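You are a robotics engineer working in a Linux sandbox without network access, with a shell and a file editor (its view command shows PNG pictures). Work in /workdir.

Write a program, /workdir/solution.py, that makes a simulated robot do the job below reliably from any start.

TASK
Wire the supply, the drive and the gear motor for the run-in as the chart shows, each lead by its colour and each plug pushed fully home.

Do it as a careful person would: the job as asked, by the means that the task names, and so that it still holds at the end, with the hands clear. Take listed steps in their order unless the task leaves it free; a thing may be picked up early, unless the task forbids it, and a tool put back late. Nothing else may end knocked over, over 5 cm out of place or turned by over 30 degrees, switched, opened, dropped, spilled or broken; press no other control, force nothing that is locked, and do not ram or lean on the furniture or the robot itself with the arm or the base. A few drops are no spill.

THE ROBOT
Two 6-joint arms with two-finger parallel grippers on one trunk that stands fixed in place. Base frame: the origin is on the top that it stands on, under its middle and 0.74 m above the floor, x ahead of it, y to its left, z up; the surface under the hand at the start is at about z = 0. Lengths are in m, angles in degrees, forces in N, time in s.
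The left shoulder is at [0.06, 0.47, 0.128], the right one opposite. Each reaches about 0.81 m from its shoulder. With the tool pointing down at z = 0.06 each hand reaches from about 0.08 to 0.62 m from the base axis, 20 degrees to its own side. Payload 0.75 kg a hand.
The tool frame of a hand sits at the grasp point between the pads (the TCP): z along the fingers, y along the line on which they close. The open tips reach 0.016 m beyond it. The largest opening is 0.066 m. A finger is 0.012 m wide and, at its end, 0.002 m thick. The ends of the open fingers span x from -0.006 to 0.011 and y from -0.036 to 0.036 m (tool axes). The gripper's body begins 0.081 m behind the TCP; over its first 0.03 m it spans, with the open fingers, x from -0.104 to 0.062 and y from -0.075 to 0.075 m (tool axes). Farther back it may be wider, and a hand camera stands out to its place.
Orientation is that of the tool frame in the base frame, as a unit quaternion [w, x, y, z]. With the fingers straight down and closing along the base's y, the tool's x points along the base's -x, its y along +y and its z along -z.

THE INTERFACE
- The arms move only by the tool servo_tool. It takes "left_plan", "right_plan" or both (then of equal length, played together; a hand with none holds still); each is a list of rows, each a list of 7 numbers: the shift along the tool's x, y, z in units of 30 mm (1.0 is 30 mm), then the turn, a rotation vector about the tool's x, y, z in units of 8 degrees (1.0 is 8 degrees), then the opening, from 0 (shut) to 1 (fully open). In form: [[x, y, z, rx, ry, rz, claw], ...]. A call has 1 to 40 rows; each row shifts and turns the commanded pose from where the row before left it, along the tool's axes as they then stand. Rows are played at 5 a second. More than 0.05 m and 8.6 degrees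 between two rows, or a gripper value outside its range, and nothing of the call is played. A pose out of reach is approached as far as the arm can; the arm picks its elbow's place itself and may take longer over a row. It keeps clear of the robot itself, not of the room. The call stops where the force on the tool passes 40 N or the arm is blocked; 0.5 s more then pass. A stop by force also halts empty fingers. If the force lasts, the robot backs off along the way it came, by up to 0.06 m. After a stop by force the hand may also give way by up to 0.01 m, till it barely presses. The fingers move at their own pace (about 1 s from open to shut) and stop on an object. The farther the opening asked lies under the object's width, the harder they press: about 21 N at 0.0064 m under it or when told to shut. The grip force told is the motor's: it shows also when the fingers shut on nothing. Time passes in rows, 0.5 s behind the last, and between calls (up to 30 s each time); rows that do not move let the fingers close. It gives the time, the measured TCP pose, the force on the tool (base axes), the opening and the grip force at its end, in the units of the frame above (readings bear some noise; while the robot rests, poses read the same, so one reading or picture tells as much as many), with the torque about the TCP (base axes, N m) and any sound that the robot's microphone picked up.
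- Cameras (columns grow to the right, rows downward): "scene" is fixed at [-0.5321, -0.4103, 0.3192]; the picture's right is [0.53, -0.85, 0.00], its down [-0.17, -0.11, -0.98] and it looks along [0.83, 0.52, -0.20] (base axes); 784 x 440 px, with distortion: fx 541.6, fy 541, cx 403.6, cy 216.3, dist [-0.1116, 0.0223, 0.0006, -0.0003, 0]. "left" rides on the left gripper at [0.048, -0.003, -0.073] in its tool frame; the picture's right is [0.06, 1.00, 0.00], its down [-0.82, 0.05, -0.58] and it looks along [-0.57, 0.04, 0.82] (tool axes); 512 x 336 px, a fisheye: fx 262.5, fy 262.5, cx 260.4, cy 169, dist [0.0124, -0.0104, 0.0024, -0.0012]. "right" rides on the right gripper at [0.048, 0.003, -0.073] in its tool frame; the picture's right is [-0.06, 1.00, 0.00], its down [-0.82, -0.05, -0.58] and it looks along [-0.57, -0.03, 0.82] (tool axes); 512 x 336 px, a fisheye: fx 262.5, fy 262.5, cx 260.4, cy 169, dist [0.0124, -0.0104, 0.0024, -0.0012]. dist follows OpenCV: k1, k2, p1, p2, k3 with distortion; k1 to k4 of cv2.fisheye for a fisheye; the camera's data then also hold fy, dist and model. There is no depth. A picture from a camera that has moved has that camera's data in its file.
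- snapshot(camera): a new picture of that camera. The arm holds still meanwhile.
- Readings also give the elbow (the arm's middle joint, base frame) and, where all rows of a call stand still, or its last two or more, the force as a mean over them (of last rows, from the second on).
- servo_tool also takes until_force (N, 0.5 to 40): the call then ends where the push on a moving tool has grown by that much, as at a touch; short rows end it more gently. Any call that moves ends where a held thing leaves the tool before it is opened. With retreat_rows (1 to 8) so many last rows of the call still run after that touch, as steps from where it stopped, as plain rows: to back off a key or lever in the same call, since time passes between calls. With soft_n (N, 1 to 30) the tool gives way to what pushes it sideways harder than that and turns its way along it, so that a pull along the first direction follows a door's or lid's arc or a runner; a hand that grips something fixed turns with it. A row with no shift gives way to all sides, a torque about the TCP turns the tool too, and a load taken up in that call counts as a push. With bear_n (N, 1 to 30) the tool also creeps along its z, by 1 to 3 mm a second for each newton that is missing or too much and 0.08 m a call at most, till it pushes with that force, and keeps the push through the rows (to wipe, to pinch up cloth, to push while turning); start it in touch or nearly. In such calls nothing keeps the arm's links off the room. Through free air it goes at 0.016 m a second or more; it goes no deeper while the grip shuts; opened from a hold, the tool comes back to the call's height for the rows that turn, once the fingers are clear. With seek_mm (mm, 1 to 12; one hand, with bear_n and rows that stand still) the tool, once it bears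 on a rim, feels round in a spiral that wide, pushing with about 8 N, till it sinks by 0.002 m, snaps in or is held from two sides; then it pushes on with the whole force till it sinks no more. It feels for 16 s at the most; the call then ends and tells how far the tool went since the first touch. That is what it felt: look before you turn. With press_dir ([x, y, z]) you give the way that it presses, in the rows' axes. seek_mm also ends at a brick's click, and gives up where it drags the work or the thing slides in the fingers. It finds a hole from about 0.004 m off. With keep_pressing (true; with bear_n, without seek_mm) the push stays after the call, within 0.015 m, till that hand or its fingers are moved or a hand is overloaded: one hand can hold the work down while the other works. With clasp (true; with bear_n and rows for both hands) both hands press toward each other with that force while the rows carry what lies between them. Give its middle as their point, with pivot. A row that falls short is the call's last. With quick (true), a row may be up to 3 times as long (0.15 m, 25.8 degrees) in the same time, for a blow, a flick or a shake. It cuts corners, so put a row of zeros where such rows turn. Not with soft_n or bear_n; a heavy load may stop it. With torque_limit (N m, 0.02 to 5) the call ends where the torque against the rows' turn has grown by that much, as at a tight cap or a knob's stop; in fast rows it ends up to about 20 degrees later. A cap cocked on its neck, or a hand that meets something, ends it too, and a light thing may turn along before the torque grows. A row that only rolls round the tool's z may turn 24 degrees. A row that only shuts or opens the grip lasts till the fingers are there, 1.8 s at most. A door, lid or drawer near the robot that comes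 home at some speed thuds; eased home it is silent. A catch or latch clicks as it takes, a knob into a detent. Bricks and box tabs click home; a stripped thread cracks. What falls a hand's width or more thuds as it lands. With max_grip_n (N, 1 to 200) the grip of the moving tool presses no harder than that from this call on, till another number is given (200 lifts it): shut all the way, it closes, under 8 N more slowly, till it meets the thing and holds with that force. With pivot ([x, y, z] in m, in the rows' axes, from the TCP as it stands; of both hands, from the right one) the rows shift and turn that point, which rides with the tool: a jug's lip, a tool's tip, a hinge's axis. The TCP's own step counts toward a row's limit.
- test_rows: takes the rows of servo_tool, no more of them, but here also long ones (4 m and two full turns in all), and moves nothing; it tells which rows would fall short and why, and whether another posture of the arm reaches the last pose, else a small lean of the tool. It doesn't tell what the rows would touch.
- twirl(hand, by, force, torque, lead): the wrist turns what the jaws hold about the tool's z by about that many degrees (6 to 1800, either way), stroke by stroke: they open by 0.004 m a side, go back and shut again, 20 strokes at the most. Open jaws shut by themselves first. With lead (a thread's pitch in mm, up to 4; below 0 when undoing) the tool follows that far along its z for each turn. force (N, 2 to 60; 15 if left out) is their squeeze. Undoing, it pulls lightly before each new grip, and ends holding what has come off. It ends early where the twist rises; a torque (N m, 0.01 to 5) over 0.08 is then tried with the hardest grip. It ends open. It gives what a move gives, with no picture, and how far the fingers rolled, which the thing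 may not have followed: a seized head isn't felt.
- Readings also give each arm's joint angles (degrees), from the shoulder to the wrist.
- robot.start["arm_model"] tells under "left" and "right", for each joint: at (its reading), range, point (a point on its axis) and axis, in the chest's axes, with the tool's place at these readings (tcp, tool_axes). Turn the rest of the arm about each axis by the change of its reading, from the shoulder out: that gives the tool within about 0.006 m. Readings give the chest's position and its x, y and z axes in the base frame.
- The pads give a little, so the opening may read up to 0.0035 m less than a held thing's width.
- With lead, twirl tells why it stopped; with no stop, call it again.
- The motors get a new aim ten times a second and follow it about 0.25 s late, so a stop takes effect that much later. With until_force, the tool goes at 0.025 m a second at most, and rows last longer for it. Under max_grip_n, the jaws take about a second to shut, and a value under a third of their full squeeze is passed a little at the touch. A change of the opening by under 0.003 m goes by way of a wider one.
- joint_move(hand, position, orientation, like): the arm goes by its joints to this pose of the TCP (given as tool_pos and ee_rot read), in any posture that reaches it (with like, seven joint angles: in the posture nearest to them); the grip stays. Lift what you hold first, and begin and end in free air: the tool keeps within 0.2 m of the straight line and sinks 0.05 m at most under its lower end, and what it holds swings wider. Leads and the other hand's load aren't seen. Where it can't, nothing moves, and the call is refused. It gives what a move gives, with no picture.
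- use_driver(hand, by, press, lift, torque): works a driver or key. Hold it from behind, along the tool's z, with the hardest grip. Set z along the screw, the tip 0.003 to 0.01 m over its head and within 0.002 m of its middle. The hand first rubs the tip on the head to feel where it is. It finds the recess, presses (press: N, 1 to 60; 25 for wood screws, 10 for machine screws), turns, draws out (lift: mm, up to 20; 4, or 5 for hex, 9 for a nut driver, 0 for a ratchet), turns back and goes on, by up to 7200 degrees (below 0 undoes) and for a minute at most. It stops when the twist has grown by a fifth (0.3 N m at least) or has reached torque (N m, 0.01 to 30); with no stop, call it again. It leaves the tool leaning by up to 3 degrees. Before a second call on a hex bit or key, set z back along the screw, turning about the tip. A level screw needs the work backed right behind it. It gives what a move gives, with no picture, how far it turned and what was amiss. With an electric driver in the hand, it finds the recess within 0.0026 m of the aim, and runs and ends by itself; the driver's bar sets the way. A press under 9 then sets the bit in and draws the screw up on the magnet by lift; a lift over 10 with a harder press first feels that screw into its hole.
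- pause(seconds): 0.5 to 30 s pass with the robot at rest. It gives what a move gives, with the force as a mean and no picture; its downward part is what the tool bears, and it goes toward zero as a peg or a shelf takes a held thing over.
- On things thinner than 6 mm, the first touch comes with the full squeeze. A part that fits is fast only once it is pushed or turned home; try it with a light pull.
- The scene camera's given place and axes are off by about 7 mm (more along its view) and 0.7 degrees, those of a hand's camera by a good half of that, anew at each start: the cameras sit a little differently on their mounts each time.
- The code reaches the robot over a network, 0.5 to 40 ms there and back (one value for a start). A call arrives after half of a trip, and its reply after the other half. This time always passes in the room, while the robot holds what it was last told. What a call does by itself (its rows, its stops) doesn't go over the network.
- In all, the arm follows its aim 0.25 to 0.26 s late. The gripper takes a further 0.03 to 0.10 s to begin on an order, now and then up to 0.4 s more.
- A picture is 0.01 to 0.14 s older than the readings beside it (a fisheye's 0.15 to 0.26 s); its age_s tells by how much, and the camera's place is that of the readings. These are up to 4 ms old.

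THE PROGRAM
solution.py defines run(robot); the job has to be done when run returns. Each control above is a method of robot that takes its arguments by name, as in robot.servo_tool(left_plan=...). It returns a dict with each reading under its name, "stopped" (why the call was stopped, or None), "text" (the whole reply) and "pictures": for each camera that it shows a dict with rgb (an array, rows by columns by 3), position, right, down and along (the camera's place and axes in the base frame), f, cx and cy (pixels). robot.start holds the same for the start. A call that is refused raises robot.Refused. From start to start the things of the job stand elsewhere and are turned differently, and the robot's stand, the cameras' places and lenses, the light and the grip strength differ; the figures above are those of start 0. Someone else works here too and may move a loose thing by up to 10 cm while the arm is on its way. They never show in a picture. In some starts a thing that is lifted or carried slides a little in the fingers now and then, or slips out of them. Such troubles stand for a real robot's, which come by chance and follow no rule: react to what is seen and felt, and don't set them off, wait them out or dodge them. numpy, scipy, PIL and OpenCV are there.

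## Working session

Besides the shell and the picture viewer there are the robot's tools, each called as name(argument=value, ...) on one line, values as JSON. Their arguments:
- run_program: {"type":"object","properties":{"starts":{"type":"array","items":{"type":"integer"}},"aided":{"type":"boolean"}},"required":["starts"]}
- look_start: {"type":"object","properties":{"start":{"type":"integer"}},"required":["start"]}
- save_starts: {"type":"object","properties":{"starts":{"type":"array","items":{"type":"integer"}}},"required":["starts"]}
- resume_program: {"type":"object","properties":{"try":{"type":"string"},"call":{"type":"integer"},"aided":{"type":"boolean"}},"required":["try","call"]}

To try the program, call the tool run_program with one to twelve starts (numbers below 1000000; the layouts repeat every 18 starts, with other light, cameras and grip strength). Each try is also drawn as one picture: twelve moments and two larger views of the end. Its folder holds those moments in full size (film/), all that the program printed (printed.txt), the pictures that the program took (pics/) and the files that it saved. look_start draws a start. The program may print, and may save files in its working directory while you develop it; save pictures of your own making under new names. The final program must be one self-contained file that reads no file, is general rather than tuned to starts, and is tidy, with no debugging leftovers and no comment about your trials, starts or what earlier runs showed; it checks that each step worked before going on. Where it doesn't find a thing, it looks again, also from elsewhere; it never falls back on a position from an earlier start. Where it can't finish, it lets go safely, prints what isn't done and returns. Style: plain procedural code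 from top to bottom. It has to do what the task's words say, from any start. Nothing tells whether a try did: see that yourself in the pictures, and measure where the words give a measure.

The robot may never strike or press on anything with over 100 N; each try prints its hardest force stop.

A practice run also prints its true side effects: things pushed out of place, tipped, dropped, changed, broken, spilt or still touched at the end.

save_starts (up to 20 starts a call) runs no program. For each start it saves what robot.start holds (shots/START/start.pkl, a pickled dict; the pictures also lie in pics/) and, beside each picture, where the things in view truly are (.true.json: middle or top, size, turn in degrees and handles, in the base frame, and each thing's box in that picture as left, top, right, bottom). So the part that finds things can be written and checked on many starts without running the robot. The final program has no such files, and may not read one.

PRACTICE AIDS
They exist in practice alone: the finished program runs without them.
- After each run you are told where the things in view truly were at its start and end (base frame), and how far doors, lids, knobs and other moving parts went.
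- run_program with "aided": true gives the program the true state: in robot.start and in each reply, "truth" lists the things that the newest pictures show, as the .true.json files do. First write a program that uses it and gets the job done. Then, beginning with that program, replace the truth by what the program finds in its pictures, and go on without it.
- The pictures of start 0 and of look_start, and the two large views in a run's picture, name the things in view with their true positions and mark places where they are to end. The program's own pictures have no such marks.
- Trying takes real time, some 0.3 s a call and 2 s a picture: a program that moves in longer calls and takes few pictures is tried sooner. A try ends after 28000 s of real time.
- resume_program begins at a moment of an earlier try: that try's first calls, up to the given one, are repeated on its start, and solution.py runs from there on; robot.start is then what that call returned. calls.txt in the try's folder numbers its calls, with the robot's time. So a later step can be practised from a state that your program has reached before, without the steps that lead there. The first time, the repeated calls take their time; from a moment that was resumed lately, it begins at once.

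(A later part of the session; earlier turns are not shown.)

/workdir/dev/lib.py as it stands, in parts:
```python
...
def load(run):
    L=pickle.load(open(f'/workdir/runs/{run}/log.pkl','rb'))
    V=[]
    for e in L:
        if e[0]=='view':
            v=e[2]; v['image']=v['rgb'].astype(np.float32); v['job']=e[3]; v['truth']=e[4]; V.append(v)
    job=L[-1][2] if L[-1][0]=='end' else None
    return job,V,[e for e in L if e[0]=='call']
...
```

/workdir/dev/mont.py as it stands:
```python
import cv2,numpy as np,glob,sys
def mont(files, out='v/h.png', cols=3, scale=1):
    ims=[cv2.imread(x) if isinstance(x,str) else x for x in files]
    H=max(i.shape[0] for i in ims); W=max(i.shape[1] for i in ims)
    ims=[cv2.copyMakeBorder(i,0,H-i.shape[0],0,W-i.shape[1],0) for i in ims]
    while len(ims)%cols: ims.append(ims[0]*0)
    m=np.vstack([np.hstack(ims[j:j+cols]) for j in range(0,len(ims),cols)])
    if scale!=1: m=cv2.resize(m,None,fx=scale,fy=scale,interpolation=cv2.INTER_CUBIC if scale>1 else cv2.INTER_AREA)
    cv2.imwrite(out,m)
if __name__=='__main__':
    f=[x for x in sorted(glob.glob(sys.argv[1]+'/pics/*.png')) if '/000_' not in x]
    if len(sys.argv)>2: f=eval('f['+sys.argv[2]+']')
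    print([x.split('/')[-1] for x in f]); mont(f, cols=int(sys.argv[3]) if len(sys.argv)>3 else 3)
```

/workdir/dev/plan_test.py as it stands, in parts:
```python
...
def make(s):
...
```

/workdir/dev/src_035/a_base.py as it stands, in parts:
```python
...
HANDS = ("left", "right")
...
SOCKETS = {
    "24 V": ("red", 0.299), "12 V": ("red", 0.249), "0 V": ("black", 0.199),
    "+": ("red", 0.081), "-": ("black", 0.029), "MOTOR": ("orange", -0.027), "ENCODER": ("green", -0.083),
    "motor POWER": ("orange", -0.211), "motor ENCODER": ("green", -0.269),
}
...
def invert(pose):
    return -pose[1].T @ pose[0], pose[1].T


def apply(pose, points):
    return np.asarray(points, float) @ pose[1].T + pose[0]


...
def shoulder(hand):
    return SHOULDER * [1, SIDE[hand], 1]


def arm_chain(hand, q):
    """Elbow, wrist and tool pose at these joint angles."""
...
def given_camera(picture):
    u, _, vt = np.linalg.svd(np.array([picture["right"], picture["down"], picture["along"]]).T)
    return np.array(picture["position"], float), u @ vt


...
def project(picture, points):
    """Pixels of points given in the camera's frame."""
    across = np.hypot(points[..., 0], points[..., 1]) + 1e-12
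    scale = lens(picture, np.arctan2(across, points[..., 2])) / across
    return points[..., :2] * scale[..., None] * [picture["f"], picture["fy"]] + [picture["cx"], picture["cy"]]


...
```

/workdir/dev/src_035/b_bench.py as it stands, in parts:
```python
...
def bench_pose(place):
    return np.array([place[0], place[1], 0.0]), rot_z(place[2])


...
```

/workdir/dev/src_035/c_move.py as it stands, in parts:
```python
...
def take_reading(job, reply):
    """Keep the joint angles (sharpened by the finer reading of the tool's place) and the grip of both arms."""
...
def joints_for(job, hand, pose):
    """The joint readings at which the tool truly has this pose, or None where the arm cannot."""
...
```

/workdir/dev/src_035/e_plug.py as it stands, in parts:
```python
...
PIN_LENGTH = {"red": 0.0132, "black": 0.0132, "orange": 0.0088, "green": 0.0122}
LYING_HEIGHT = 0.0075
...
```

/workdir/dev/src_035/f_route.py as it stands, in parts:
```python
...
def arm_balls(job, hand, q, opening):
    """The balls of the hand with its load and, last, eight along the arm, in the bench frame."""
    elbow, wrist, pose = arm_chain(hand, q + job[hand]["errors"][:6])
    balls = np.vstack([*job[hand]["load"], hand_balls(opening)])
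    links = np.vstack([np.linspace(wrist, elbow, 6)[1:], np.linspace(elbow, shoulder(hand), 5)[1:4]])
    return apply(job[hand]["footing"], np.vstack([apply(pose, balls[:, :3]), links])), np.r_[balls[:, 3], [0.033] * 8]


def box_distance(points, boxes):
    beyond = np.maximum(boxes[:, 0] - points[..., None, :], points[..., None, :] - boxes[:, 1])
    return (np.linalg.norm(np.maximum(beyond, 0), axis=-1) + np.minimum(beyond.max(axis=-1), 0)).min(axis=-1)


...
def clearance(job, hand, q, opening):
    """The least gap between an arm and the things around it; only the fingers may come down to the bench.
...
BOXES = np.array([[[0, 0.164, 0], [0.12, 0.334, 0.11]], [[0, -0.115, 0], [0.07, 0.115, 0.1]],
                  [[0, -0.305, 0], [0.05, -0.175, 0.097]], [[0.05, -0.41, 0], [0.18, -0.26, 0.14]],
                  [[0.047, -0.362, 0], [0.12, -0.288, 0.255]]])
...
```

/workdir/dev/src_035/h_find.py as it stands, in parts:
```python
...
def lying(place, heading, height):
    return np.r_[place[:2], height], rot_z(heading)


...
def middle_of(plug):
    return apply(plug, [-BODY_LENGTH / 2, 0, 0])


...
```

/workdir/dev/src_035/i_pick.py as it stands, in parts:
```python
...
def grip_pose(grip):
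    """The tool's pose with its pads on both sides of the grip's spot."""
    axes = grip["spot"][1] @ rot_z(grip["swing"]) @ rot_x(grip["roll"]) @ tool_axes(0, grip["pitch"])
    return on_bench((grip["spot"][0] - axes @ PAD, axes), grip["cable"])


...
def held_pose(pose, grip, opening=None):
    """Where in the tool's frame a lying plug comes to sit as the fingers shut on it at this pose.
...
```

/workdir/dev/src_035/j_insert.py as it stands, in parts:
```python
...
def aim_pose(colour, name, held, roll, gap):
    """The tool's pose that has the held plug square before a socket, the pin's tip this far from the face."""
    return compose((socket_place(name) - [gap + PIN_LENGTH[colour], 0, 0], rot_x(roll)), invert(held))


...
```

```bash
cd /workdir; cat dev/lib.py; cat dev/plan_test.py; cat /tmp/v2.py; cat /tmp/c.py; cat dev/sub.py; ls shots/11 shots/11/pics
```

```text
import sys,pickle,time,glob,json
sys.path.insert(0,'/workdir/dev')
from mont import mont
exec(''.join(open(f).read() for f in sorted(glob.glob('/workdir/src/*.py'))))
note=print
np.set_printoptions(precision=3,suppress=True,linewidth=200)
def load(run):
    L=pickle.load(open(f'/workdir/runs/{run}/log.pkl','rb'))
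    V=[]
    for e in L:
        if e[0]=='view':
            v=e[2]; v['image']=v['rgb'].astype(np.float32); v['job']=e[3]; v['truth']=e[4]; V.append(v)
    job=L[-1][2] if L[-1][0]=='end' else None
    return job,V,[e for e in L if e[0]=='call']
def crop(v,c,w,h=None,size=500,gain=1.0):
    h=h or w; S=size/(2*w); o=np.array(c,float)-[w,h]
    im=cv2.warpAffine(np.clip(v['rgb'][...,::-1]*float(gain),0,255).astype(np.uint8),np.array([[S,0,-o[0]*S],[0,S,-o[1]*S]]),(size,int(size*h/w)),flags=cv2.INTER_CUBIC)
    def dots(P,col,r=1):
        for p in np.atleast_2d(P): cv2.circle(im,tuple(np.round((p-o)*S).astype(int).tolist()),r,col,-1)
    return im,dots
def label(im,t): cv2.putText(im,str(t),(5,20),0,0.6,(0,255,255),2); return im
def recal(job,V):
    """redo the start-up calibration on logged views"""
    job['bench']=job['rough bench'].copy(); job['views']=[]
    for h in HANDS: job[h]['errors']=np.zeros(18); job[h]['fingers']=None
    assume_bench(job,job['rough bench'])
    for h in HANDS:
        vs=[]
        for v in V:
            if v['hand']!=h: continue
            known=sum(len(w['discs']) for w in vs)>=6
            v['open']=finger_distance(job,v); v['discs']=disc_edges(v,camera_of(job,v),16 if known else 45); vs.append(v); job['views'].append(v)
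            if 2<len(vs)<9: job[h]['fingers']=finger_edges(job,vs)
            if len(vs)<9: calibrate(job)
        for v in vs: v['open']=finger_distance(job,v); v['discs']=disc_edges(v,camera_of(job,v),6)
        calibrate(job)
def wobbled(job,v,s=0.3):
    if not v['discs']: return np.zeros(6)
    return least_squares(lambda w: disc_misses(v,camera_of(job,dict(v,q=v['q']+w)),v['discs'])/0.4+job[v['hand']]['errors'][17]/0.4,np.zeros(6),np.zeros(6),np.full(6,s))
def aims(job0,C,hand):
    """commanded joint angles after each call, from a known command"""
    pose=forward(hand,job0[hand]['aim']); out=[]; job={h:{} for h in HANDS}
    for c in C:
        if c[2]=='servo_tool' and hand+'_plan' in c[3]:
            for r in c[3][hand+'_plan']: pose=compose(pose,(np.array(r[:3])*0.03,turn(np.array(r[3:6])*8)))
            take_reading(job,c[4]); out.append((c[1],inverse(hand,pose),job[hand]['q'].copy(),c[4]))
    return out
TOT={'red':0.054,'black':0.054,'orange':0.050,'green':0.053}
def draw_map(job,spots=False,S=1.5):
    im=np.full(MAP_GRID.shape[:2]+(3,),235.)
    BG={'red':(0,0,220),'black':(0,0,0),'orange':(0,140,255),'green':(0,160,0)}
    for c in COLOURS: a=job['map'][c][...,None]; im=im*(1-a)+a*BG[c]
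    im=cv2.resize(im[::-1,::-1].astype(np.uint8),None,fx=S,fy=S); H,W=im.shape[:2]
    P=lambda p:(int(W-1-(p[1]-MAP_GRID[0,0,1])/MAP_CELL*S),int(H-1-(p[0]-MAP_GRID[0,0,0])/MAP_CELL*S))
    for b in BOXES: cv2.rectangle(im,P(b[0]),P(b[1]),(150,150,150))
    for c in COLOURS:
        for p,s in job['lying'][c]: cv2.arrowedLine(im,P(middle_of(p)),P(apply(p,[0.02,0,0])),(255,0,255),1,tipLength=0.3); cv2.putText(im,'%s%d'%(c[0],s*100),P(apply(p,[0.02,0,0])),0,0.4,(255,0,0))
        if spots:
            for p,s in cable_spots(job,c): cv2.line(im,P(apply(p,[0,.005,0])),P(apply(p,[0,-.005,0])),(255,200,0))
    return im

def show_held(pose):
    pose = compose((np.zeros(3), tool_axes(0)), pose)
    return (pose[0] * 1000).round(1), Rotation.from_matrix(pose[1]).as_euler('ZYX', degrees=True).round(1)
def show_grip(g):
    return g['hand'], g['colour'], g['socket'], 'cable' if g['cable'] else 'body', g['spot'][0][:2].round(3), round(heading_of(g['spot'])), 's/p/r', g['swing'], g['pitch'], g['roll'], 'open %.3f cost %.1f' % (g['opening'], g['cost'])
def at_truth(job,v,t,half=0.035,size=360,gain=1.2):
    p=apply(invert(camera_of(job,v)),apply(invert(bench_pose(job['bench'])),t['centre']))
    return crop(v,project(v,p),half/np.linalg.norm(p)*v['f'],size=size,gain=gain)
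import sys; sys.path.insert(0,'/workdir/dev')
from lib import *
L=pickle.load(open('/workdir/dev/layouts.pkl','rb'))
def make(s):
    b,P=L[s]; b2=b.copy()
    if s!=11: b2[0]=0.235; b2[2]=0
    job=pickle.load(open('/workdir/runs/021_start1/check35.pkl','rb')); job['expected']={}; job['steps']=0
    for h in HANDS: job[h]['errors']*=0; job[h]['q']=raised_posture(h,np.zeros(6),0.32)
    assume_bench(job,b2)
    for c in COLOURS:
        forget(job,c); ends=[]
        for p,h in P[c]:
            p=apply(invert(bench_pose(b2)),apply(bench_pose(b),p)); ends.append(p)
        for (p0,h),p,o in zip(P[c],ends,ends[::-1]):
            if rot_z(h)[:,0]@(p-o)<0: h+=180
            job['lying'][c].append((lying(p+rot_z(h)[:,0]*0.014,h,LYING_HEIGHT),0.9))
        draw(job,c,ends)
    return job
def draw(job,c,ends):
    cell=lambda p:tuple(np.round((p[1::-1]-MAP_GRID[0,0,1::-1])/MAP_CELL).astype(int).tolist())
    cv2.line(job['map'][c],cell(ends[0]),cell(ends[1]),1,2)
    for p,_ in job['lying'][c]: cv2.line(job['map'][c],cell(p[0]),cell(apply(p,[-0.03,0,0])),1,7)
if __name__=='__main__':
  carry=lambda job,hand,held,goal: True
  import lib; lib.carry=carry; lib.note=lambda *a: print('        ',*a)
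  for s in eval(sys.argv[1]):
    job=make(s); print('--- layout',s)
    for step in range(20):
        if not unfinished(job): break
        colour=min(unfinished(job),key=lambda e:reluctance(job,e))
        in_way=[o for o,a in hindrances(job,colour).items() if a>0.7 and job['setbacks'][o]<2]
        if in_way and len(open_sockets(job,colour))==2: colour=in_way[0]; g=shifting_grip(job,colour); print('   (in way)',end='')
        else: g=plugging_grip(job,colour) or shifting_grip(job,colour)
        if g is None: print('   NO GRIP',colour); job['setbacks'][colour]+=1; continue
        print('  ',*show_grip(g)); h=g['hand']
        others=[p for p in free_plugs(job,colour) if p is not g['plug']]
        pose=grip_pose(g)
        if g['socket'] is None:
            rest=resting_pose(job,g,resting_places(job,colour,g['plug']))[1]; plug=g['plug'][0],rot_z(wrap(2*g['swing'])/2)@g['plug'][1]
            new=on_edge(compose(compose(rest,invert(pose)),plug),0); print('         lay',middle_of(new)[:2],round(heading_of(new)))
            forget(job,colour); job['lying'][colour]=[(new,1)]+[(o,1) for o in others]; job['setbacks'][colour]+=1
            if others: draw(job,colour,[new[0],others[0][0]])
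        else:
            if others:
                job[h]['q']=joints_for(job,h,backed_off(pose,0.06)); pull_through(job,g,held_pose(pose,g),middle_of(others[0])); job[h]['q']=raised_posture(h,np.zeros(6),0.32)
                e=job['expected'].get(colour,middle_of(others[0])); sd=-np.sign(SOCKETS[g['socket']][1])
            forget(job,colour); job['plugged'].append(g['socket'])
            if others: job['lying'][colour]=[(lying(e+rot_z(sd*85)[:,0]*0.015,sd*85,LYING_HEIGHT),1)]
import sys; sys.path.insert(0,'/workdir/dev')
from lib import *
ims=[]
for spec in sys.argv[1:]:
    run,ns=spec.split(':'); job,V,C=load(run); ns=eval('[%s]'%ns)
    for n in ns:
        v=min(V,key=lambda v:abs(v['n']-n))
        ims.append(label(np.clip(v['rgb'][...,::-1]*1.25,0,255).astype(np.uint8).copy(),'%s %d %s'%(run[4:],v['n'],v['hand'])))
mont(ims,cols=3)
import sys; sys.path.insert(0,'/workdir/dev')
from lib import *
job,V,C=load(sys.argv[1]); a,b=int(sys.argv[2]),int(sys.argv[3])
for c in C:
    if a<=c[1]<=b:
        h='left' if 'left_plan' in c[3] or c[3].get('hand')=='left' else 'right'
        take_reading(job,c[4]); p=tool(job,h)
        print(c[1],c[2],h,len(c[3].get(h+'_plan',[])),p[0],tool_angles(p[1]).round(0),'q',job[h]['q'].round(0),'open',job[h]['opening'],job[h]['force'],c[4]['stopped'] or '',c[4].get('heard',''))
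def sub(f,*pairs):
    f='/workdir/'+f; s=open(f).read()
    for a,b in zip(pairs[::2],pairs[1::2]):
        assert a in s,(f,a)
        s=s.replace(a,b)
    open(f,'w').write(s)
def put(f,name,text):
    """replace the top-level function name by text"""
    import re
    f='/workdir/'+f; s=open(f).read()
    a=s.index('def %s('%name); m=re.search(r'\n\n\n(?=\S)',s[a:]); b=a+m.start() if m else len(s.rstrip('\n'))
    text=text.strip('\n')
    s=s[:a]+text+s[b:] if text else s[:a]+s[b+3:]
    open(f,'w').write(s)
shots/11:
pics
start.pkl

shots/11/pics:
000_left.json
000_left.png
000_left.true.json
000_right.json
000_right.png
000_right.true.json
000_scene.json
000_scene.png
000_scene.true.json
```

```bash
cd /workdir; export OMP_NUM_THREADS=1; python3 /tmp/c.py 035_start10 160 192 | cut -c1-200; grep -n -A12 "^\[18[5-9]\]" runs/035_start10/notes.txt | head -30; python3 /tmp/c.py 035_start10 431 530 | wc -l;  awk '/^\[431\]/,/^\[530\]/' runs/035_start10/notes.txt | grep -v push | cut -c1-150 | head -60
```

```text
160 servo_tool right 20 [-0.056 -0.244  0.071] [ 90.  -0. -20.] q [ 74. -26. 149. -24.  53.   1.] open 0.044 [0.06 0.25 3.04]  
162 servo_tool right 7 [-0.041 -0.241  0.039] [ 90.   0. -20.] q [ 70. -19. 151. -28.  43.   2.] open 0.0239 [-0.8  0.9  3.1]  
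163 servo_tool right 5 [-0.035 -0.241  0.021] [ 90.   0. -20.] q [ 68. -14. 153. -31.  37.   4.] open 0.0202 [-1.4  0.9  2.6]  
164 servo_tool right 3 [-0.034 -0.241  0.018] [ 90.  -0. -20.] q [ 68. -13. 153. -32.  37.   5.] open 0.0204 [-11.3  -7.3  25.1]  
165 servo_tool right 5 [-0.032 -0.24   0.017] [ 91.  -0. -20.] q [ 68. -13. 153. -33.  36.   5.] open 0.0142 [-6.02 -1.63 15.49]  
166 servo_tool right 3 [-0.032 -0.241  0.018] [ 91.  -0. -20.] q [ 68. -13. 153. -33.  36.   5.] open 0.0142 [ 0.3 -1.1 -2.3]  
167 servo_tool right 4 [-0.031 -0.239  0.019] [ 91.  -0. -21.] q [ 68. -13. 153. -33.  36.   5.] open 0.0198 [ 1.11 -0.26  0.67]  
168 servo_tool right 11 [-0.056 -0.24   0.085] [ 91.  -0. -21.] q [ 75. -27. 147. -25.  56.  -0.] open 0.0198 [ 0.6  1.  -4.2]  
169 servo_tool right 5 [-0.055 -0.215  0.071] [ 90.  -0. -20.] q [ 76. -20. 144. -25.  52.   3.] open 0.0435 [-1.46 -4.12 -0.35]  
171 servo_tool right 7 [-0.039 -0.216  0.04 ] [ 90.  -0. -20.] q [ 72. -14. 147. -29.  43.   4.] open 0.0236 [-0.3  0.3  2.4]  
172 servo_tool right 5 [-0.033 -0.216  0.022] [ 90.   0. -20.] q [ 70. -10. 148. -31.  38.   6.] open 0.0198 [-0.9  1.9  3. ]  
173 servo_tool right 3 [-0.032 -0.217  0.018] [ 90.   0. -20.] q [ 70.  -9. 148. -32.  37.   7.] open 0.02 [-10.4  -8.1  26.8]  
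174 servo_tool right 5 [-0.03  -0.217  0.018] [ 90.  -0. -20.] q [ 70.  -9. 148. -32.  37.   7.] open 0.0142 [-11.47  -6.98  25.55] stopped in row 1 (right hand): the force on the tool passed its limi
175 servo_tool right 3 [-0.03  -0.215  0.018] [ 90.   0. -20.] q [ 70.  -9. 148. -33.  37.   8.] open 0.0026 [ 1.7  2.8 -0.3]  
176 servo_tool right 4 [-0.031 -0.215  0.019] [ 90.   0. -20.] q [ 70.  -9. 148. -32.  37.   7.] open 0.0199 [ 1.02  2.77 -2.09]  
177 servo_tool right 11 [-0.056 -0.213  0.087] [ 90.   1. -20.] q [ 77. -22. 143. -24.  55.   2.] open 0.0196 [ 0.7  1.7 -3.1]  
178 servo_tool right 27 [-0.174 -0.088  0.076] [-73.  24.  -5.] q [ 91.  16. 102.  -2.  86. 168.] open 0.0436 [-0.17 -5.77 -0.04]  
180 servo_tool right 7 [-0.173 -0.104  0.043] [-73.  25.  -5.] q [ 91.  17. 108.  -2.  79. 168.] open 0.0398 [-0.8  1.7  3.6]  
182 servo_tool right 5 [-0.172 -0.112  0.026] [-73.  25.  -5.] q [ 91.  18. 110.  -2.  76. 168.] open 0.0358 [0.4 0.3 1.9]  
183 servo_tool right 3 [-0.171 -0.114  0.02 ] [-73.  25.  -5.] q [ 91.  19. 111.  -2.  75. 168.] open 0.0357 [-1.5  5.1  7.1]  
184 servo_tool right 5 [-0.171 -0.115  0.019] [-74.  25.  -5.] q [ 91.  19. 111.  -2.  75. 168.] open 0.0151 [-0.27  0.4   4.2 ]  
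185 servo_tool right 12 [-0.173 -0.082  0.086] [-74.  24.  -5.] q [ 91.  17.  99.  -2.  88. 169.] open 0.015 [ 0.3 -1.2 -3.4]  
186 servo_tool right 16 [-0.073 -0.268  0.225] [-78.  25.  -0.] q [ 70. -22. 116. -13. 106. 149.] open 0.015 [-0.09  0.07 -3.68]  
187 servo_tool right 15 [-0.058 -0.271  0.089] [ 1. 25. -1.] q [ 78. -35. 152. -29.  60.  94.] open 0.015 [-0.18  4.99  0.66]  
188 servo_tool right 6 [-0.057 -0.269  0.059] [ 0. 25. -0.] q [ 78. -30. 156. -32.  52.  99.] open 0.015 [-2.3  0.8  2.3]  
190 servo_tool right 3 [-0.057 -0.269  0.059] [-0. 25. -0.] q [ 78. -29. 156. -32.  52. 100.] open 0.015 [ 0.5 -1.7  0.9]  
191 servo_tool right 8 [-0.076 -0.267  0.1  ] [ 0. 25.  0.] q [ 86. -36. 151. -28.  65. 100.] open 0.015 [ 0.   0.  -3.7]  
192 servo_tool right 12 [-0.101 -0.091  0.075] [-58.  25.  -5.] q [ 84.  16. 103. -11.  84. 148.] open 0.015 [-1.16 -6.41 -0.49]  
99:[185] pull [-0.1725 -0.1169] to [-0.07  -0.269  0.215] -78 end [-0.1704  0.2385] -> [-0.1312 -0.0057] 104
100-checkpoint 187
101:[189]    held 0.66 [ 11.8   0.  -17.8] [-0.  24.3  1.1]
102:[189]    held 0.73 [ 13.2   0.1 -16.7] [ 0.  15.6  0.3]
103:[189]    held 0.86 [ 15.1   0.3 -17.8] [0.4 7.6 2.3]
104:[189]    tip [-23.9  -0.2   5.2] off [-0.2  0.2 -0.1]
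105:[189]    lost, or no room to push
106-[191] lay down at [-0.0961 -0.1164  0.02  ] [-57.6727  24.8984  -5.5139]
107-checkpoint 196
108-[196] == LEAD orange 4 [0, 0, 2, 1] {'orange': -0.4, 'green': 2.1}
109-[196] GRIP right orange None cable [-0.022 -0.154] 90 s/p/r 0 0 -10 open 0.020 cost 4.2
110-[202] shut 0.0 0.0033 [-1.   1.2  0.6]
111-[203] lay down at [-0.0723 -0.097   0.0159] [ 88.9363   0.     -10.    ]
112-checkpoint 208
113-[208] == LEAD green 4 [0, 0, 3, 1] {'orange': 2.3, 'green': -1.3}
114-[210] survey right -0.11 0.06 0 [([-0.093, -0.118], -25, 0, 0.98)]
115-[212] survey right -0.13 0.1 -20 [([-0.093, -0.117], -25, 0, 1.0), ([-0.166, -0.006], 113, 0, 0.9)]
116-[212] GRIP right green motor ENCODER body [-0.093 -0.117] -25 s/p/r 0 25 0 open 0.031 cost 0.3
117-[214] not there [([-0.093, -0.117], -25, -90, 1.0), ([-0.166, -0.006], 113, 0, 0.9)]
88
[431] shut 0.0 0.0143 [ 0.1  2.2 -0.2]
checkpoint 433
[435]    held 0.37 [  9.6  -0.3 -14.6] [-4.4 18.8 -1.4]
[435]    held 0.27 [  8.8   0.1 -12. ] [-2.5  9.3 -0.6]
[435]    held 0.32 [  8.6   0.1 -11.3] [-2.8  7.6 -0.7]
[435]    tip [-28.2  -3.   -1.1] off [-0.2  0.2 -0.2]
[445]    held 0.2 [  8.4   0.1 -13.7] [-4.8 18.8 -1.6]
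[445]    held 0.24 [  8.4   0.5 -13.8] [-4.1 17.4 -1.3]
[445]    held 0.36 [15.2 -3.5 -1.2] [-13.1 -27.9  -0.7]
[445]    tip [ 0.5  3.1 -0.2] off [-0.4  0.3 -0.1]
[447]    held 0.32 [  9.6  -0.2 -14.4] [-5.1 18.8 -1.6]
[447]    held 0.28 [  8.6   0.1 -12.3] [-3.6 11.9 -1.2]
[447]    held 0.32 [  9.9  -0.3 -15.3] [-5.7 22.3 -1.9]
[447]    tip [-27.2   0.    1.6] off [-0.1 -0.2 -0.1]
[459]    held 0.22 [  8.9   0.4 -13.4] [-5.  18.8 -1.6]
[459]    held 0.33 [11.7  0.8 -6.6] [-4.  17.5 -1.3]
[459]    held 0.34 [14.3 -3.3 -0.3] [-11.1 -10.2  -2.1]
[459]    tip [1.2 3.6 5.9] off [-0.4  0.   0.2]
[461]    held 0.26 [  9.7  -0.  -14.3] [-4.7 18.7 -1.5]
[461]    held 0.31 [  8.9   0.3 -12.2] [-3.3 11.8 -1.2]
[461]    held 0.36 [ 11.4  -0.2 -17.4] [-6.  26.1 -2. ]
[461]    tip [-28.    1.1   0.1] off [-0.3 -0.1  0.1]
[471]    held 0.22 [  8.5   0.6 -11.4] [-5.5 18.8 -1.8]
[471]    held 0.21 [  7.4   0.6 -13.8] [-5.4 22.3 -1.8]
[471]    held 0.33 [10.6 -3.1 -4.4] [-9.7 20.5 -3.3]
[471]    tip [1.  1.  4.2] off [-0.4 -0.2 -0.2]
[473]    held 0.32 [  9.4  -0.2 -14. ] [-6.2 18.6 -2. ]
[473]    held 0.36 [  8.9  -0.2 -13.2] [-6.1 15.7 -2. ]
[473]    held 0.63 [ 16.   -0.6 -23.5] [-2.5 30.  -0.6]
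[473]    tip [-18.4   0.7  -7.3] off [-0.2 -0.1 -0.1]
[489]    held 0.34 [ 15.1  -1.8 -23.1] [-5.9 30.  -2.3]
[489]    held 0.31 [ 13.4  -1.1 -23.7] [-4.3 34.9 -1.6]
[489]    held 0.34 [ 10.2  -0.7 -25. ] [-3.4 43.9 -1.2]
[489]    tip [15.6 -1.5 -3.8] off [-0.5 -0.2 -0.2]
[491]    held 0.51 [ 15.2  -1.  -22.7] [-3.  30.  -0.9]
[491]    held 0.47 [ 16.4  -2.5 -22.1] [-7.1 26.1 -2.9]
[491]    held 0.5 [ 13.8  -0.1 -20.9] [-0.6 31.2  0.4]
[491]    tip [-27.8   1.8  -0.6] off [ 0.  -0.4 -0.1]
[507]    held 0.26 [ 15.4  -1.1 -22.9] [-3.7 30.  -1.2]
[507]    held 0.26 [ 14.8  -0.8 -23.3] [-3.2 32.9 -1. ]
[507]    held 0.26 [ 15.4  -1.5 -22.4] [-5.5 30.1 -2.1]
[507]    tip [15.4 -0.4 -2.6] off [-0.2 -0.3  0. ]
[509]    held 0.49 [ 15.8  -0.3 -23.1] [-1.2 30.   0.1]
[509]    held 0.44 [ 15.6  -0.2 -23.1] [-0.8 30.5  0.2]
[509]    held 0.47 [ 14.4   0.1 -22.3] [-0.1 32.9  0.7]
[509]    tip [-27.6   2.3   0.8] off [-0.2 -0.1 -0. ]
[528]    held 0.17 [ 15.4  -0.3 -22.8] [-1.1 30.   0.1]
[528]    held 0.0 [ 15.8  -0.3 -23.1] [-1.2 30.   0.1]
[528]    held 0.24 [ 15.6  -4.7 -14.8] [-13.   16.8  -4.7]
[528]    tip [14.8  0.2 -1.2] off [-0.3 -0.1 -0.1]
[530] lay down at [-0.1203 -0.0605  0.0191] [60. 19.  0.]
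```

```bash
cd /workdir; export OMP_NUM_THREADS=1; python3 /tmp/v2.py 035_start10:160,170,179,181,189,433
```

```text
(no output)
```

View /workdir/v/h.png

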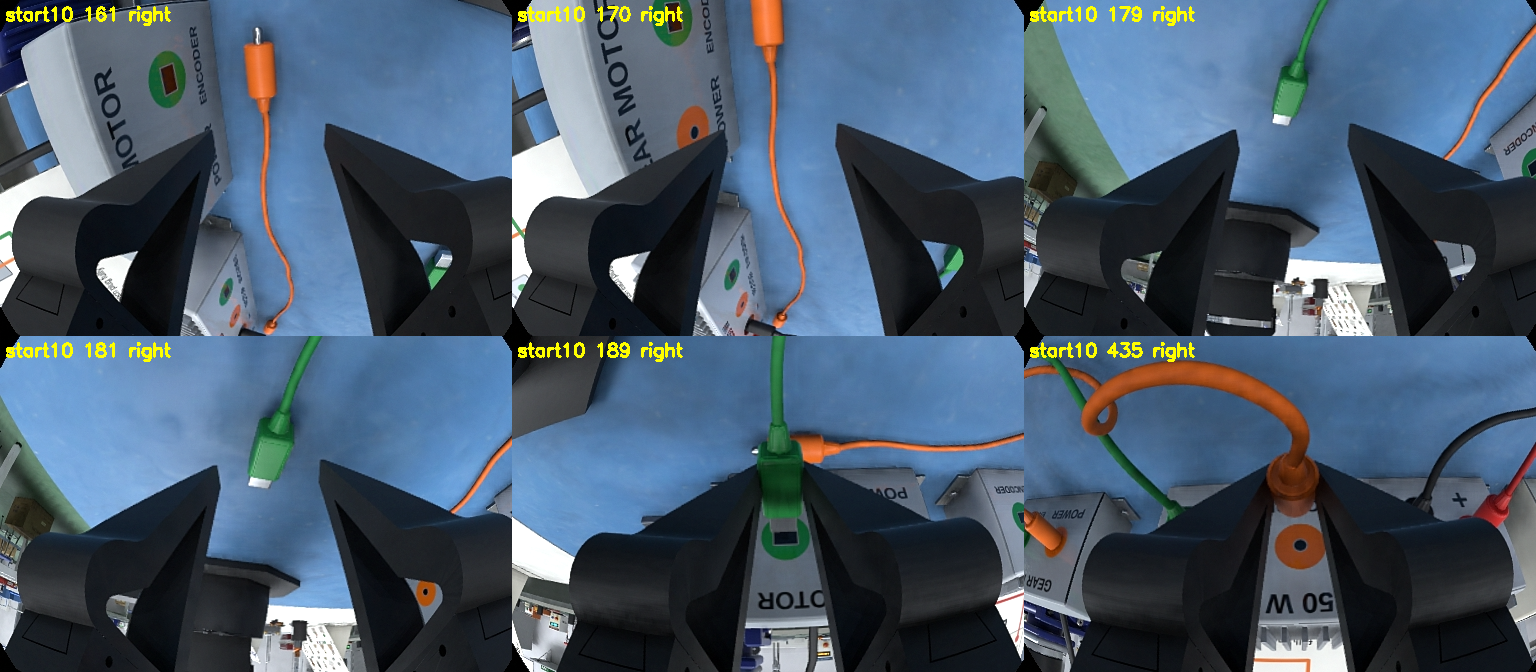

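```bash
cd /workdir; export OMP_NUM_THREADS=1; python3 - <<'E'
import cv2,json,numpy as np
a=cv2.imread('shots/11/pics/000_scene.png'); l=cv2.imread('shots/11/pics/000_left.png'); r=cv2.imread('shots/11/pics/000_right.png')
a=cv2.resize(a,None,fx=1.3,fy=1.3); 
W=max(a.shape[1],1024); im=np.zeros((a.shape[0]+336,W,3),np.uint8); im[:a.shape[0],:a.shape[1]]=a; im[a.shape[0]:,:512]=l; im[a.shape[0]:,512:1024]=r
cv2.imwrite('v/h.png',im)
seen={}
for c in ('scene','left','right'):
    t=json.load(open(f'shots/11/pics/000_{c}.true.json'))
    t=t if isinstance(t,list) else t.get('things',t)
    for x in t: seen[x['name']]=x
for k,x in seen.items(): print({a:b for a,b in x.items() if a not in('box',)})
import pickle
L=pickle.load(open('dev/layouts.pkl','rb')); print(L[11])
E
```

```text
{'name': 'red lead', 'centre': [0.579, -0.059, 0.003], 'corners': [[0.551, -0.212, 0.008], [0.61, 0.093, 0.008], [0.61, 0.093, 0.008], [0.551, -0.212, 0.008]], 'top_z': 0.008}
{'name': 'red plug', 'centre': [0.615, 0.117, 0.008], 'size': [0.015, 0.015, 0.054], 'yaw': -11.0, 'tilt': 90, 'foot_top_z': [0.0, 0.015]}
{'name': 'black lead', 'centre': [0.456, 0.03, 0.003], 'corners': [[0.465, -0.125, 0.008], [0.465, -0.125, 0.008], [0.447, 0.185, 0.008], [0.447, 0.185, 0.008]], 'top_z': 0.008}
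{'name': 'black plug', 'centre': [0.446, 0.21, 0.008], 'size': [0.015, 0.015, 0.054], 'yaw': 3.0, 'tilt': 90, 'foot_top_z': [0.0, 0.015]}
{'name': 'orange lead', 'centre': [0.526, 0.01, 0.003], 'corners': [[0.509, -0.144, 0.008], [0.547, 0.163, 0.008], [0.547, 0.163, 0.008], [0.509, -0.144, 0.008]], 'top_z': 0.008}
{'name': 'orange plug', 'centre': [0.551, 0.186, 0.008], 'size': [0.015, 0.015, 0.05], 'yaw': -9.0, 'tilt': 90, 'foot_top_z': [0.0, 0.015]}
{'name': 'green lead', 'centre': [0.534, 0.117, 0.005], 'corners': [[0.587, -0.027, 0.009], [0.587, -0.027, 0.009], [0.488, 0.262, 0.008], [0.488, 0.262, 0.008]], 'top_z': 0.009}
{'name': 'green plug', 'centre': [0.482, 0.286, 0.008], 'size': [0.016, 0.015, 0.053], 'yaw': 15.0, 'tilt': 90, 'foot_top_z': [0.0, 0.015]}
{'name': 'wiring chart', 'centre': [0.165, -0.08, 0.142], 'size': [0.42, 0.165, 0.284], 'yaw': 87.0, 'tilt': 0, 'foot_top_z': [0.0, 0.284]}
(array([ 4.17099056e-01,  7.68782345e-03, -1.80025456e+02]), {'red': [(array([-0.1290092 ,  0.24363053,  0.008     ]), np.float64(79.02545629799249)), (array([-0.19785236, -0.10940009,  0.008     ]), np.float64(-100.97454370200751))], 'black': [(array([-0.04997056,  0.15666564,  0.008     ]), np.float64(93.02545629799249)), (array([-0.02881106, -0.202325  ,  0.008     ]), np.float64(-86.97454370200751))], 'orange': [(array([-0.0889781 ,  0.17364831,  0.008     ]), np.float64(82.02545629799249)), (array([-0.13382171, -0.17837165,  0.008     ]), np.float64(-98.97454370200751))], 'green': [(array([-0.17592656,  0.05760967,  0.008     ]), np.float64(106.02545629799249)), (array([-0.06477729, -0.27834098,  0.008     ]), np.float64(-74.97454370200751))]})
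```

View /workdir/v/h.png

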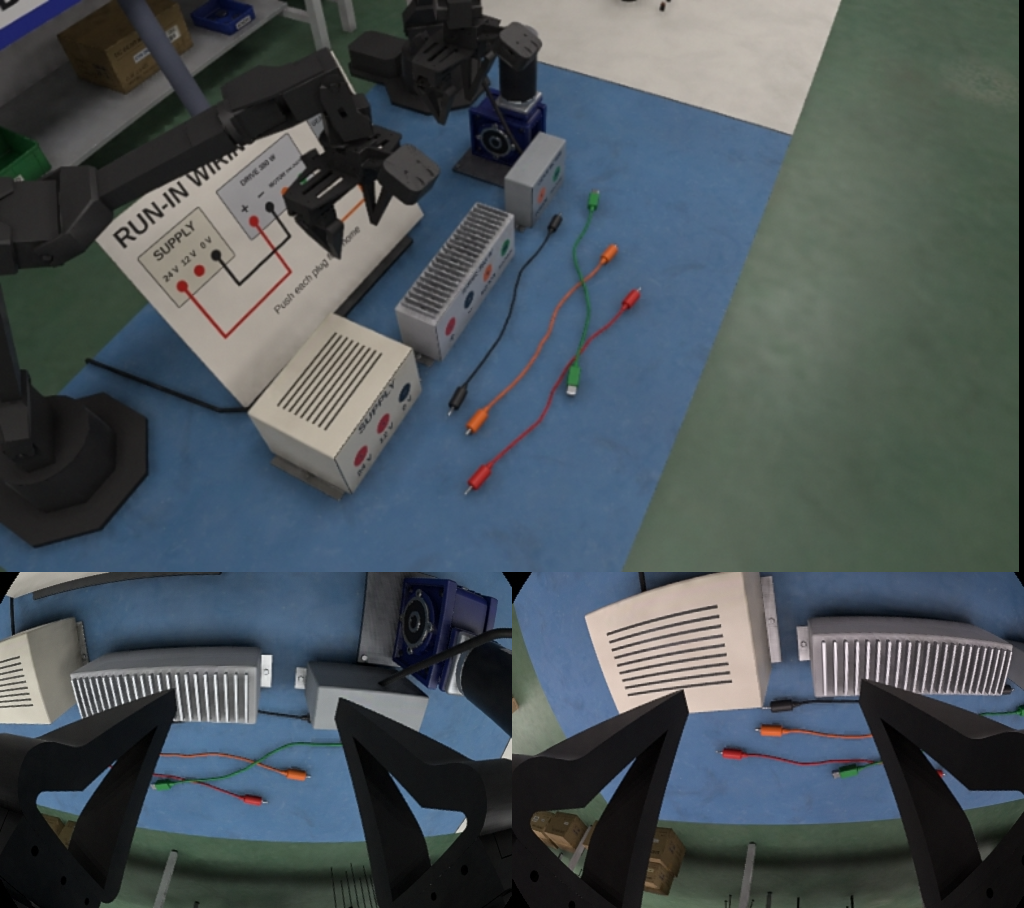

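```bash
cd /workdir; export OMP_NUM_THREADS=1; cat > /tmp/f11.py <<'E'
import sys; sys.path.insert(0,'/workdir/dev')
from plan_test import *
job=make(11)
def span(h,q): return np.linalg.norm(arm_chain(h,q)[1]-shoulder(h))
for name in SOCKETS:
  if name=='12 V': continue
  colour=SOCKETS[name][0]
  h='right' if SOCKETS[name][1]>0 else 'left'
  print(name,h)
  for pitch,back in ((19,0),(14,0),(10,0),(10,0.004),(5,0.004),(5,0.007),(0,0.007)):
    plug=lying(np.zeros(2),0,LYING_HEIGHT)
    g={"colour":colour,"plug":plug,"spot":(middle_of(plug)-[back,0,0],plug[1]),"cable":False,"swing":0,"pitch":pitch,"roll":0}
    held=held_pose(grip_pose(g),g); out=[]
    for roll in (0,) if colour=='green' else (0,20,30,40,50):
        r=roll*(-1 if h=='right' else 1)
        row=[]
        for gap in (-PIN_LENGTH[colour],0.016,0.028):
            q=joints_for(job,h,aim_pose(colour,name,held,r,gap))
            row.append('  --  ' if q is None else '%3d/%2d'%(q[2],min(99,clearance(job,h,q,0.024)*1000)))
        out.append('r%d '%roll+' '.join(row))
    if abs(SOCKETS[name][1])<0.09 or pitch==19: print('   p%2d b%d'%(pitch,back*1000),' | '.join(out))
E
python3 /tmp/f11.py
```

```text
24 V right
   p19 b0 r0  84/ 5  75/34  71/46 | r20   --     --     --   | r30   --     --     --   | r40  96/ 5  87/34  84/42 | r50  97/ 5  89/34  85/37
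0 V right
   p19 b0 r0  68/ 5  57/19  52/17 | r20  80/ 5  71/34  67/41 | r30   --     --     --   | r40   --     --     --   | r50  93/-8  84/-2  80/ 1
+ right
   p19 b0 r0  22/-17   --     --   | r20  57/ 4  44/ 5  37/ 4 | r30  66/ 5  55/11  50/11 | r40   --    63/14  59/17 | r50   --     --     --  
   p14 b0 r0  36/-12   --     --   | r20  63/ 3  52/ 5  47/ 5 | r30  72/ 5  62/12  58/11 | r40   --    70/11  66/11 | r50  84/-11   --     --  
   p10 b0 r0  43/-12  23/-16   --   | r20  68/ 2  58/ 4  53/ 5 | r30  76/ 2  67/14  63/13 | r40   --     --    71/ 7 | r50  88/-12   --     --  
   p10 b4 r0  41/-12  17/-19   --   | r20  66/ 5  56/ 4  52/ 5 | r30  75/ 6  66/14  62/13 | r40   --     --    70/ 7 | r50  87/-12   --     --  
   p 5 b4 r0  49/-12  35/-12  25/-15 | r20  72/ 2  63/ 4  59/ 4 | r30  80/ 1  72/16  68/15 | r40   --     --     --   | r50  92/-14  84/-12   --  
   p 5 b7 r0  48/-12  33/-13  22/-16 | r20  71/ 5  62/ 4  58/ 4 | r30  79/ 4  71/16  67/15 | r40   --     --     --   | r50  91/-14  83/-12   --  
   p 0 b7 r0  55/-14  43/-12  37/-12 | r20  76/ 1  68/ 6  64/ 4 | r30  84/-5  76/15  73/15 | r40   --     --     --   | r50  96/-17  88/-17  85/-17
- right
   p19 b0 r0   --     --     --   | r20  37/-8   --     --   | r30  52/ 0  37/ 0  27/-4 | r40  62/ 5  50/ 6  44/ 5 | r50   --     --     --  
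   p14 b0 r0   --     --     --   | r20  47/-7  29/-9   --   | r30  59/ 0  47/ 0  41/ 0 | r40  68/ 4  58/ 6  53/ 7 | r50   --     --     --  
   p10 b0 r0   --     --     --   | r20  53/-7  39/-7  31/-8 | r30  64/-1  54/ 0  49/ 1 | r40  73/ 2  64/ 5  59/ 6 | r50   --     --     --  
   p10 b4 r0   --     --     --   | r20  51/-7  37/-7  28/-9 | r30  63/-1  52/ 1  47/ 1 | r40  72/ 5  62/ 6  58/ 7 | r50   --     --     --  
   p 5 b4 r0   --     --     --   | r20  58/-8  46/-6  41/-6 | r30  68/-1  59/ 0  55/ 0 | r40  77/ 1  68/ 5  65/ 5 | r50   --     --     --  
   p 5 b7 r0   --     --     --   | r20  57/-8  45/-6  39/-6 | r30  68/-2  58/ 0  54/ 1 | r40  76/ 4  67/ 5  63/ 6 | r50   --     --     --  
   p 0 b7 r0  27/-31   --     --   | r20  63/-10  53/-7  48/-6 | r30  73/-1  64/-1  60/ 0 | r40  81/-1  73/ 6  69/ 5 | r50   --     --     --  
MOTOR left
   p19 b0 r0   --     --     --   | r20  44/-4  27/-21   --   | r30  56/-4  45/-15  38/-26 | r40  65/-5  56/-22  51/-27 | r50   --     --     --  
   p14 b0 r0   --     --     --   | r20  52/-4  40/-8  32/-17 | r30  63/ 1  54/-6  48/-11 | r40  71/ 3  63/-7  59/-15 | r50   --     --     --  
   p10 b0 r0   --     --     --   | r20  57/-5  47/-3  41/-5 | r30  67/ 0  59/ 2  55/-4 | r40  75/ 2  68/ 1  64/-4 | r50   --     --     --  
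   p10 b4 r0   --     --     --   | r20  56/-4  45/-3  39/-9 | r30  66/ 0  58/ 0  53/-6 | r40  74/ 4  67/ 0  63/-6 | r50   --     --     --  
   p 5 b4 r0  27/-27   --     --   | r20  62/-6  53/-4  48/-3 | r30  72/-2  64/ 1  60/ 2 | r40  80/ 1  73/ 3  69/ 1 | r50   --     --     --  
   p 5 b7 r0  25/-28   --     --   | r20  61/-6  52/-3  47/-3 | r30  71/-1  63/ 1  59/ 2 | r40  79/ 1  72/ 2  68/ 0 | r50   --     --     --  
   p 0 b7 r0  37/-25  13/-34   --   | r20  66/-9  59/-5  54/-4 | r30  76/-5  69/ 0  65/ 0 | r40  83/-1  77/ 2  74/ 4 | r50  89/-6   --     --  
ENCODER left
   p19 b0 r0  36/-8   --     --  
   p14 b0 r0  45/-7  26/-11   --  
   p10 b0 r0  50/-8  37/-7  28/-10
   p10 b4 r0  49/-7  34/-8  24/-12
   p 5 b4 r0  56/-9  44/-7  38/-7
   p 5 b7 r0  54/-9  43/-7  36/-7
   p 0 b7 r0  61/-11  51/-8  46/-7
motor POWER left
   p19 b0 r0  73/ 5  65/ 5  60/ 0 | r20  84/ 4  76/12  73/ 8 | r30   --     --     --   | r40  92/-9  85/ 4   --   | r50  94/-9  87/ 6  84/ 6
motor ENCODER left
   p19 b0 r0  82/-2  73/16  69/11
```

```bash
cd /workdir; export OMP_NUM_THREADS=1; cat > /tmp/f12.py <<'E'
import sys; sys.path.insert(0,'/workdir/dev')
from plan_test import *
job=make(11)
def why(job,hand,q,opening):
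    points, radii = arm_balls(job, hand, q, opening)
    chart = np.max([(points - [0.1, 0, 0]) @ [-0.87, 0, 0.5], points[:, 2] - 0.29, abs(points[:, 1]) - 0.33], axis=0)-radii
    out=['chart %.0f ball %d %s'%(chart.min()*1000,chart.argmin()-len(radii),points[chart.argmin()])]
    for k,b in enumerate(BOXES):
        d=box_distance(points,b[None])-radii
        if d.min()<0.01: out.append('box%d %.0f ball %d %s'%(k,d.min()*1000,d.argmin()-len(radii),points[d.argmin()]))
    return out
for name,pitch,r in (('+',14,-20),('-',14,-30),('MOTOR',14,30),('ENCODER',14,0),('ENCODER',10,0),('motor POWER',19,0),('motor ENCODER',19,0)):
    colour=SOCKETS[name][0]
    h='right' if SOCKETS[name][1]>0 else 'left'
    plug=lying(np.zeros(2),0,LYING_HEIGHT)
    g={"colour":colour,"plug":plug,"spot":(middle_of(plug),plug[1]),"cable":False,"swing":0,"pitch":pitch,"roll":0}
    held=held_pose(grip_pose(g),g)
    for gap in (-PIN_LENGTH[colour],0.016):
        q=joints_for(job,h,aim_pose(colour,name,held,r,gap)); print(name,pitch,r,q.round(),why(job,h,q,0.024))
# chart poses in bench frame for all layouts
for s in range(18):
    seen={}
    for c in ('scene','left','right'):
        t=json.load(open(f'shots/{s}/pics/000_{c}.true.json'))
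        for x in (t if isinstance(t,list) else t.get('things',t)): seen[x['name']]=x
    b=L[s][0]; ch=seen.get('wiring chart')
    cam=json.load(open(f'shots/{s}/pics/000_scene.json'))
    print(s,b,ch and (apply(invert(bench_pose(b)),ch['centre']),ch['yaw']),np.round(cam['position'],2))
E
python3 /tmp/f12.py
```

```text
+ 14 -20 [  38.   41.   64.   25.   76. -151.] ['chart 4 ball -3 [0.214 0.367 0.269]', 'box1 5 ball -30 [-0.007  0.093  0.042]']
+ 14 -20 [  36.   47.   53.   25.   81. -150.] ['chart 5 ball -3 [0.2   0.363 0.25 ]']
- 14 -30 [  39.   45.   60.   34.   71. -154.] ['chart -1 ball -3 [0.21  0.357 0.257]', 'box1 5 ball -30 [-0.007  0.04   0.04 ]']
- 14 -30 [  38.   51.   48.   33.   77. -153.] ['chart 1 ball -3 [0.196 0.354 0.236]']
MOTOR 14 30 [  38.   43.   63.   34.   70. -156.] ['chart 1 ball -3 [ 0.212 -0.347  0.263]', 'box1 5 ball -24 [-0.007 -0.038  0.04 ]', 'box4 7 ball -5 [ 0.118 -0.273  0.292]']
MOTOR 14 30 [  37.   48.   54.   34.   75. -155.] ['chart 3 ball -3 [ 0.2   -0.345  0.247]', 'box4 -7 ball -5 [ 0.101 -0.27   0.274]']
ENCODER 14 0 [  42.   50.   45.    9.   96. -138.] ['chart -7 ball -3 [ 0.209 -0.328  0.24 ]', 'box1 5 ball -24 [-0.007 -0.096  0.047]']
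ENCODER 14 0 [  40.   59.   27.    9.  105. -138.] ['chart -11 ball -3 [ 0.192 -0.323  0.206]', 'box4 -12 ball -4 [ 0.137 -0.276  0.231]']
ENCODER 10 0 [  43.   46.   51.    7.   90. -137.] ['chart -8 ball -3 [ 0.216 -0.33   0.252]', 'box1 2 ball -20 [-0.018 -0.107  0.091]']
ENCODER 10 0 [  41.   53.   37.    7.   97. -139.] ['chart -8 ball -3 [ 0.201 -0.326  0.227]', 'box4 -2 ball -4 [ 0.149 -0.28   0.26 ]']
motor POWER 19 0 [  30.   35.   73.    9.   89. -152.] ['chart 17 ball -3 [ 0.215 -0.38   0.288]', 'box2 5 ball -24 [-0.007 -0.224  0.048]']
motor POWER 19 0 [  29.   39.   65.    9.   92. -152.] ['chart 16 ball -3 [ 0.202 -0.378  0.274]', 'box4 5 ball -6 [ 0.048 -0.294  0.293]']
motor ENCODER 19 0 [  24.   30.   82.    8.   86. -158.] ['chart 39 ball -3 [ 0.22  -0.402  0.302]', 'box2 5 ball -24 [-0.007 -0.282  0.048]', 'box4 -2 ball -14 [ 0.024 -0.269  0.19 ]']
motor ENCODER 19 0 [  23.   35.   73.    7.   90. -159.] ['chart 36 ball -3 [ 0.205 -0.399  0.288]']
0 [ 0.222 -0.017 -0.345] (array([0.294, 0.004, 0.142]), -109.0) [-0.53 -0.41  0.32]
1 [ 0.254 -0.051  0.33 ] (array([ 0.237, -0.025,  0.142]), -107.0) [-0.46 -0.45  0.62]
2 [ 0.243 -0.056  0.17 ] (array([0.299, 0.016, 0.142]), -101.0) [-0.59 -0.41  0.46]
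3 [ 0.213 -0.057  0.072] (array([0.316, 0.039, 0.142]), -92.0) [-0.06  0.01  1.01]
4 [ 0.232 -0.029  0.373] (array([ 0.306, -0.032,  0.142]), -97.0) [-0.13  0.41  0.83]
5 [ 0.231 -0.059  0.391] (array([0.209, 0.023, 0.142]), -104.0) [-0.34 -0.66  0.51]
6 [ 0.246  0.006 -0.161] (array([0.252, 0.086, 0.142]), -99.0) [-0.1   0.26  1.  ]
7 [ 0.242 -0.048  0.473] (array([ 0.279, -0.114,  0.142]), -89.0) [-0.3   0.78  0.68]
8 [ 0.229 -0.073  0.31 ] (array([0.284, 0.095, 0.142]), -93.0) [-0.35 -0.56  0.63]
9 [ 0.232 -0.057 -0.353] (array([0.246, 0.017, 0.142]), -91.0) [-0.13  0.41  0.82]
10 [ 0.239 -0.058 -0.518] (array([0.232, 0.001, 0.142]), -99.0) [-0.34 -0.35  0.8 ]
11 [   0.417    0.008 -180.025] (array([0.252, 0.088, 0.142]), 87.0) [ 0.76 -0.53  0.83]
12 [ 0.251 -0.06   0.754] (array([ 0.247, -0.094,  0.142]), -78.0) [-0.48  0.59  0.71]
13 [ 0.226 -0.042  0.512] (array([0.286, 0.036, 0.142]), -84.0) [-0.41  0.54  0.38]
14 [ 0.239 -0.006  0.39 ] (array([ 0.296, -0.015,  0.142]), -103.0) [-0.42 -0.52  0.37]
15 [ 0.24  -0.065 -0.603] (array([0.24 , 0.075, 0.142]), -98.0) [-0.23 -0.47  0.86]
16 [ 0.233 -0.065  0.441] (array([0.234, 0.016, 0.142]), -92.0) [-0.23 -0.58  0.77]
17 [ 0.251 -0.012  0.888] (array([0.278, 0.007, 0.142]), -74.0) [-0.29  0.37  0.8 ]
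```

```bash
cd /workdir; export OMP_NUM_THREADS=1; cat > /tmp/o11.py <<'E'
import sys; sys.path.insert(0,'/workdir/dev')
from plan_test import *
ims=[]
for s in (11,13,3):
    st=pickle.load(open(f'shots/{s}/start.pkl','rb')); pic=st['pictures']['scene']; cam=given_camera(pic)
    job={h:{} for h in HANDS}; take_reading(job,st)
    S=2; im=cv2.resize(np.clip(pic['rgb'][...,::-1].astype(float)**0.7*5.5,0,255).astype(np.uint8),None,fx=S,fy=S,interpolation=cv2.INTER_CUBIC)
    P=lambda p: tuple(np.round(project(pic,apply(invert(cam),p))*S+0.5).astype(int).tolist())
    for h in HANDS:
        elbow,wrist,pose=arm_chain(h,job[h]['q'])
        for p in np.vstack([np.linspace(wrist,elbow,6),np.linspace(elbow,shoulder(h),5)[1:4]]):
            cv2.circle(im,P(p),int(0.033/apply(invert(cam),p)[2]*pic['f']*S),(0,255,255),1)
    b=bench_pose(L[s][0])
    for z in (0.14,0.255):
        for a in np.arange(0,360,10): cv2.circle(im,P(apply(b,[0.0835+0.037*np.cos(np.radians(a)),-0.325+0.037*np.sin(np.radians(a)),z])),1,(0,0,255),-1)
    c=P(np.array([0.25,0.1,0.25]) if s!=11 else np.array([0.2,-0.1,0.3])); x0=int(np.clip(c[0]-400,0,im.shape[1]-800)); 
    if s==11: ims.append(im[:600,:900].copy())
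    else:
        c=P(apply(b,[0.0835,-0.325,0.25])); x0=int(np.clip(c[0]-300,0,im.shape[1]-600)); y0=int(np.clip(c[1]-150,0,im.shape[0]-300)); ims.append(im[y0:y0+300,x0:x0+600].copy())
cv2.imwrite('v/h.png',np.hstack([ims[0],np.vstack(ims[1:])]))
E
python3 /tmp/o11.py
```

```text
(no output)
```

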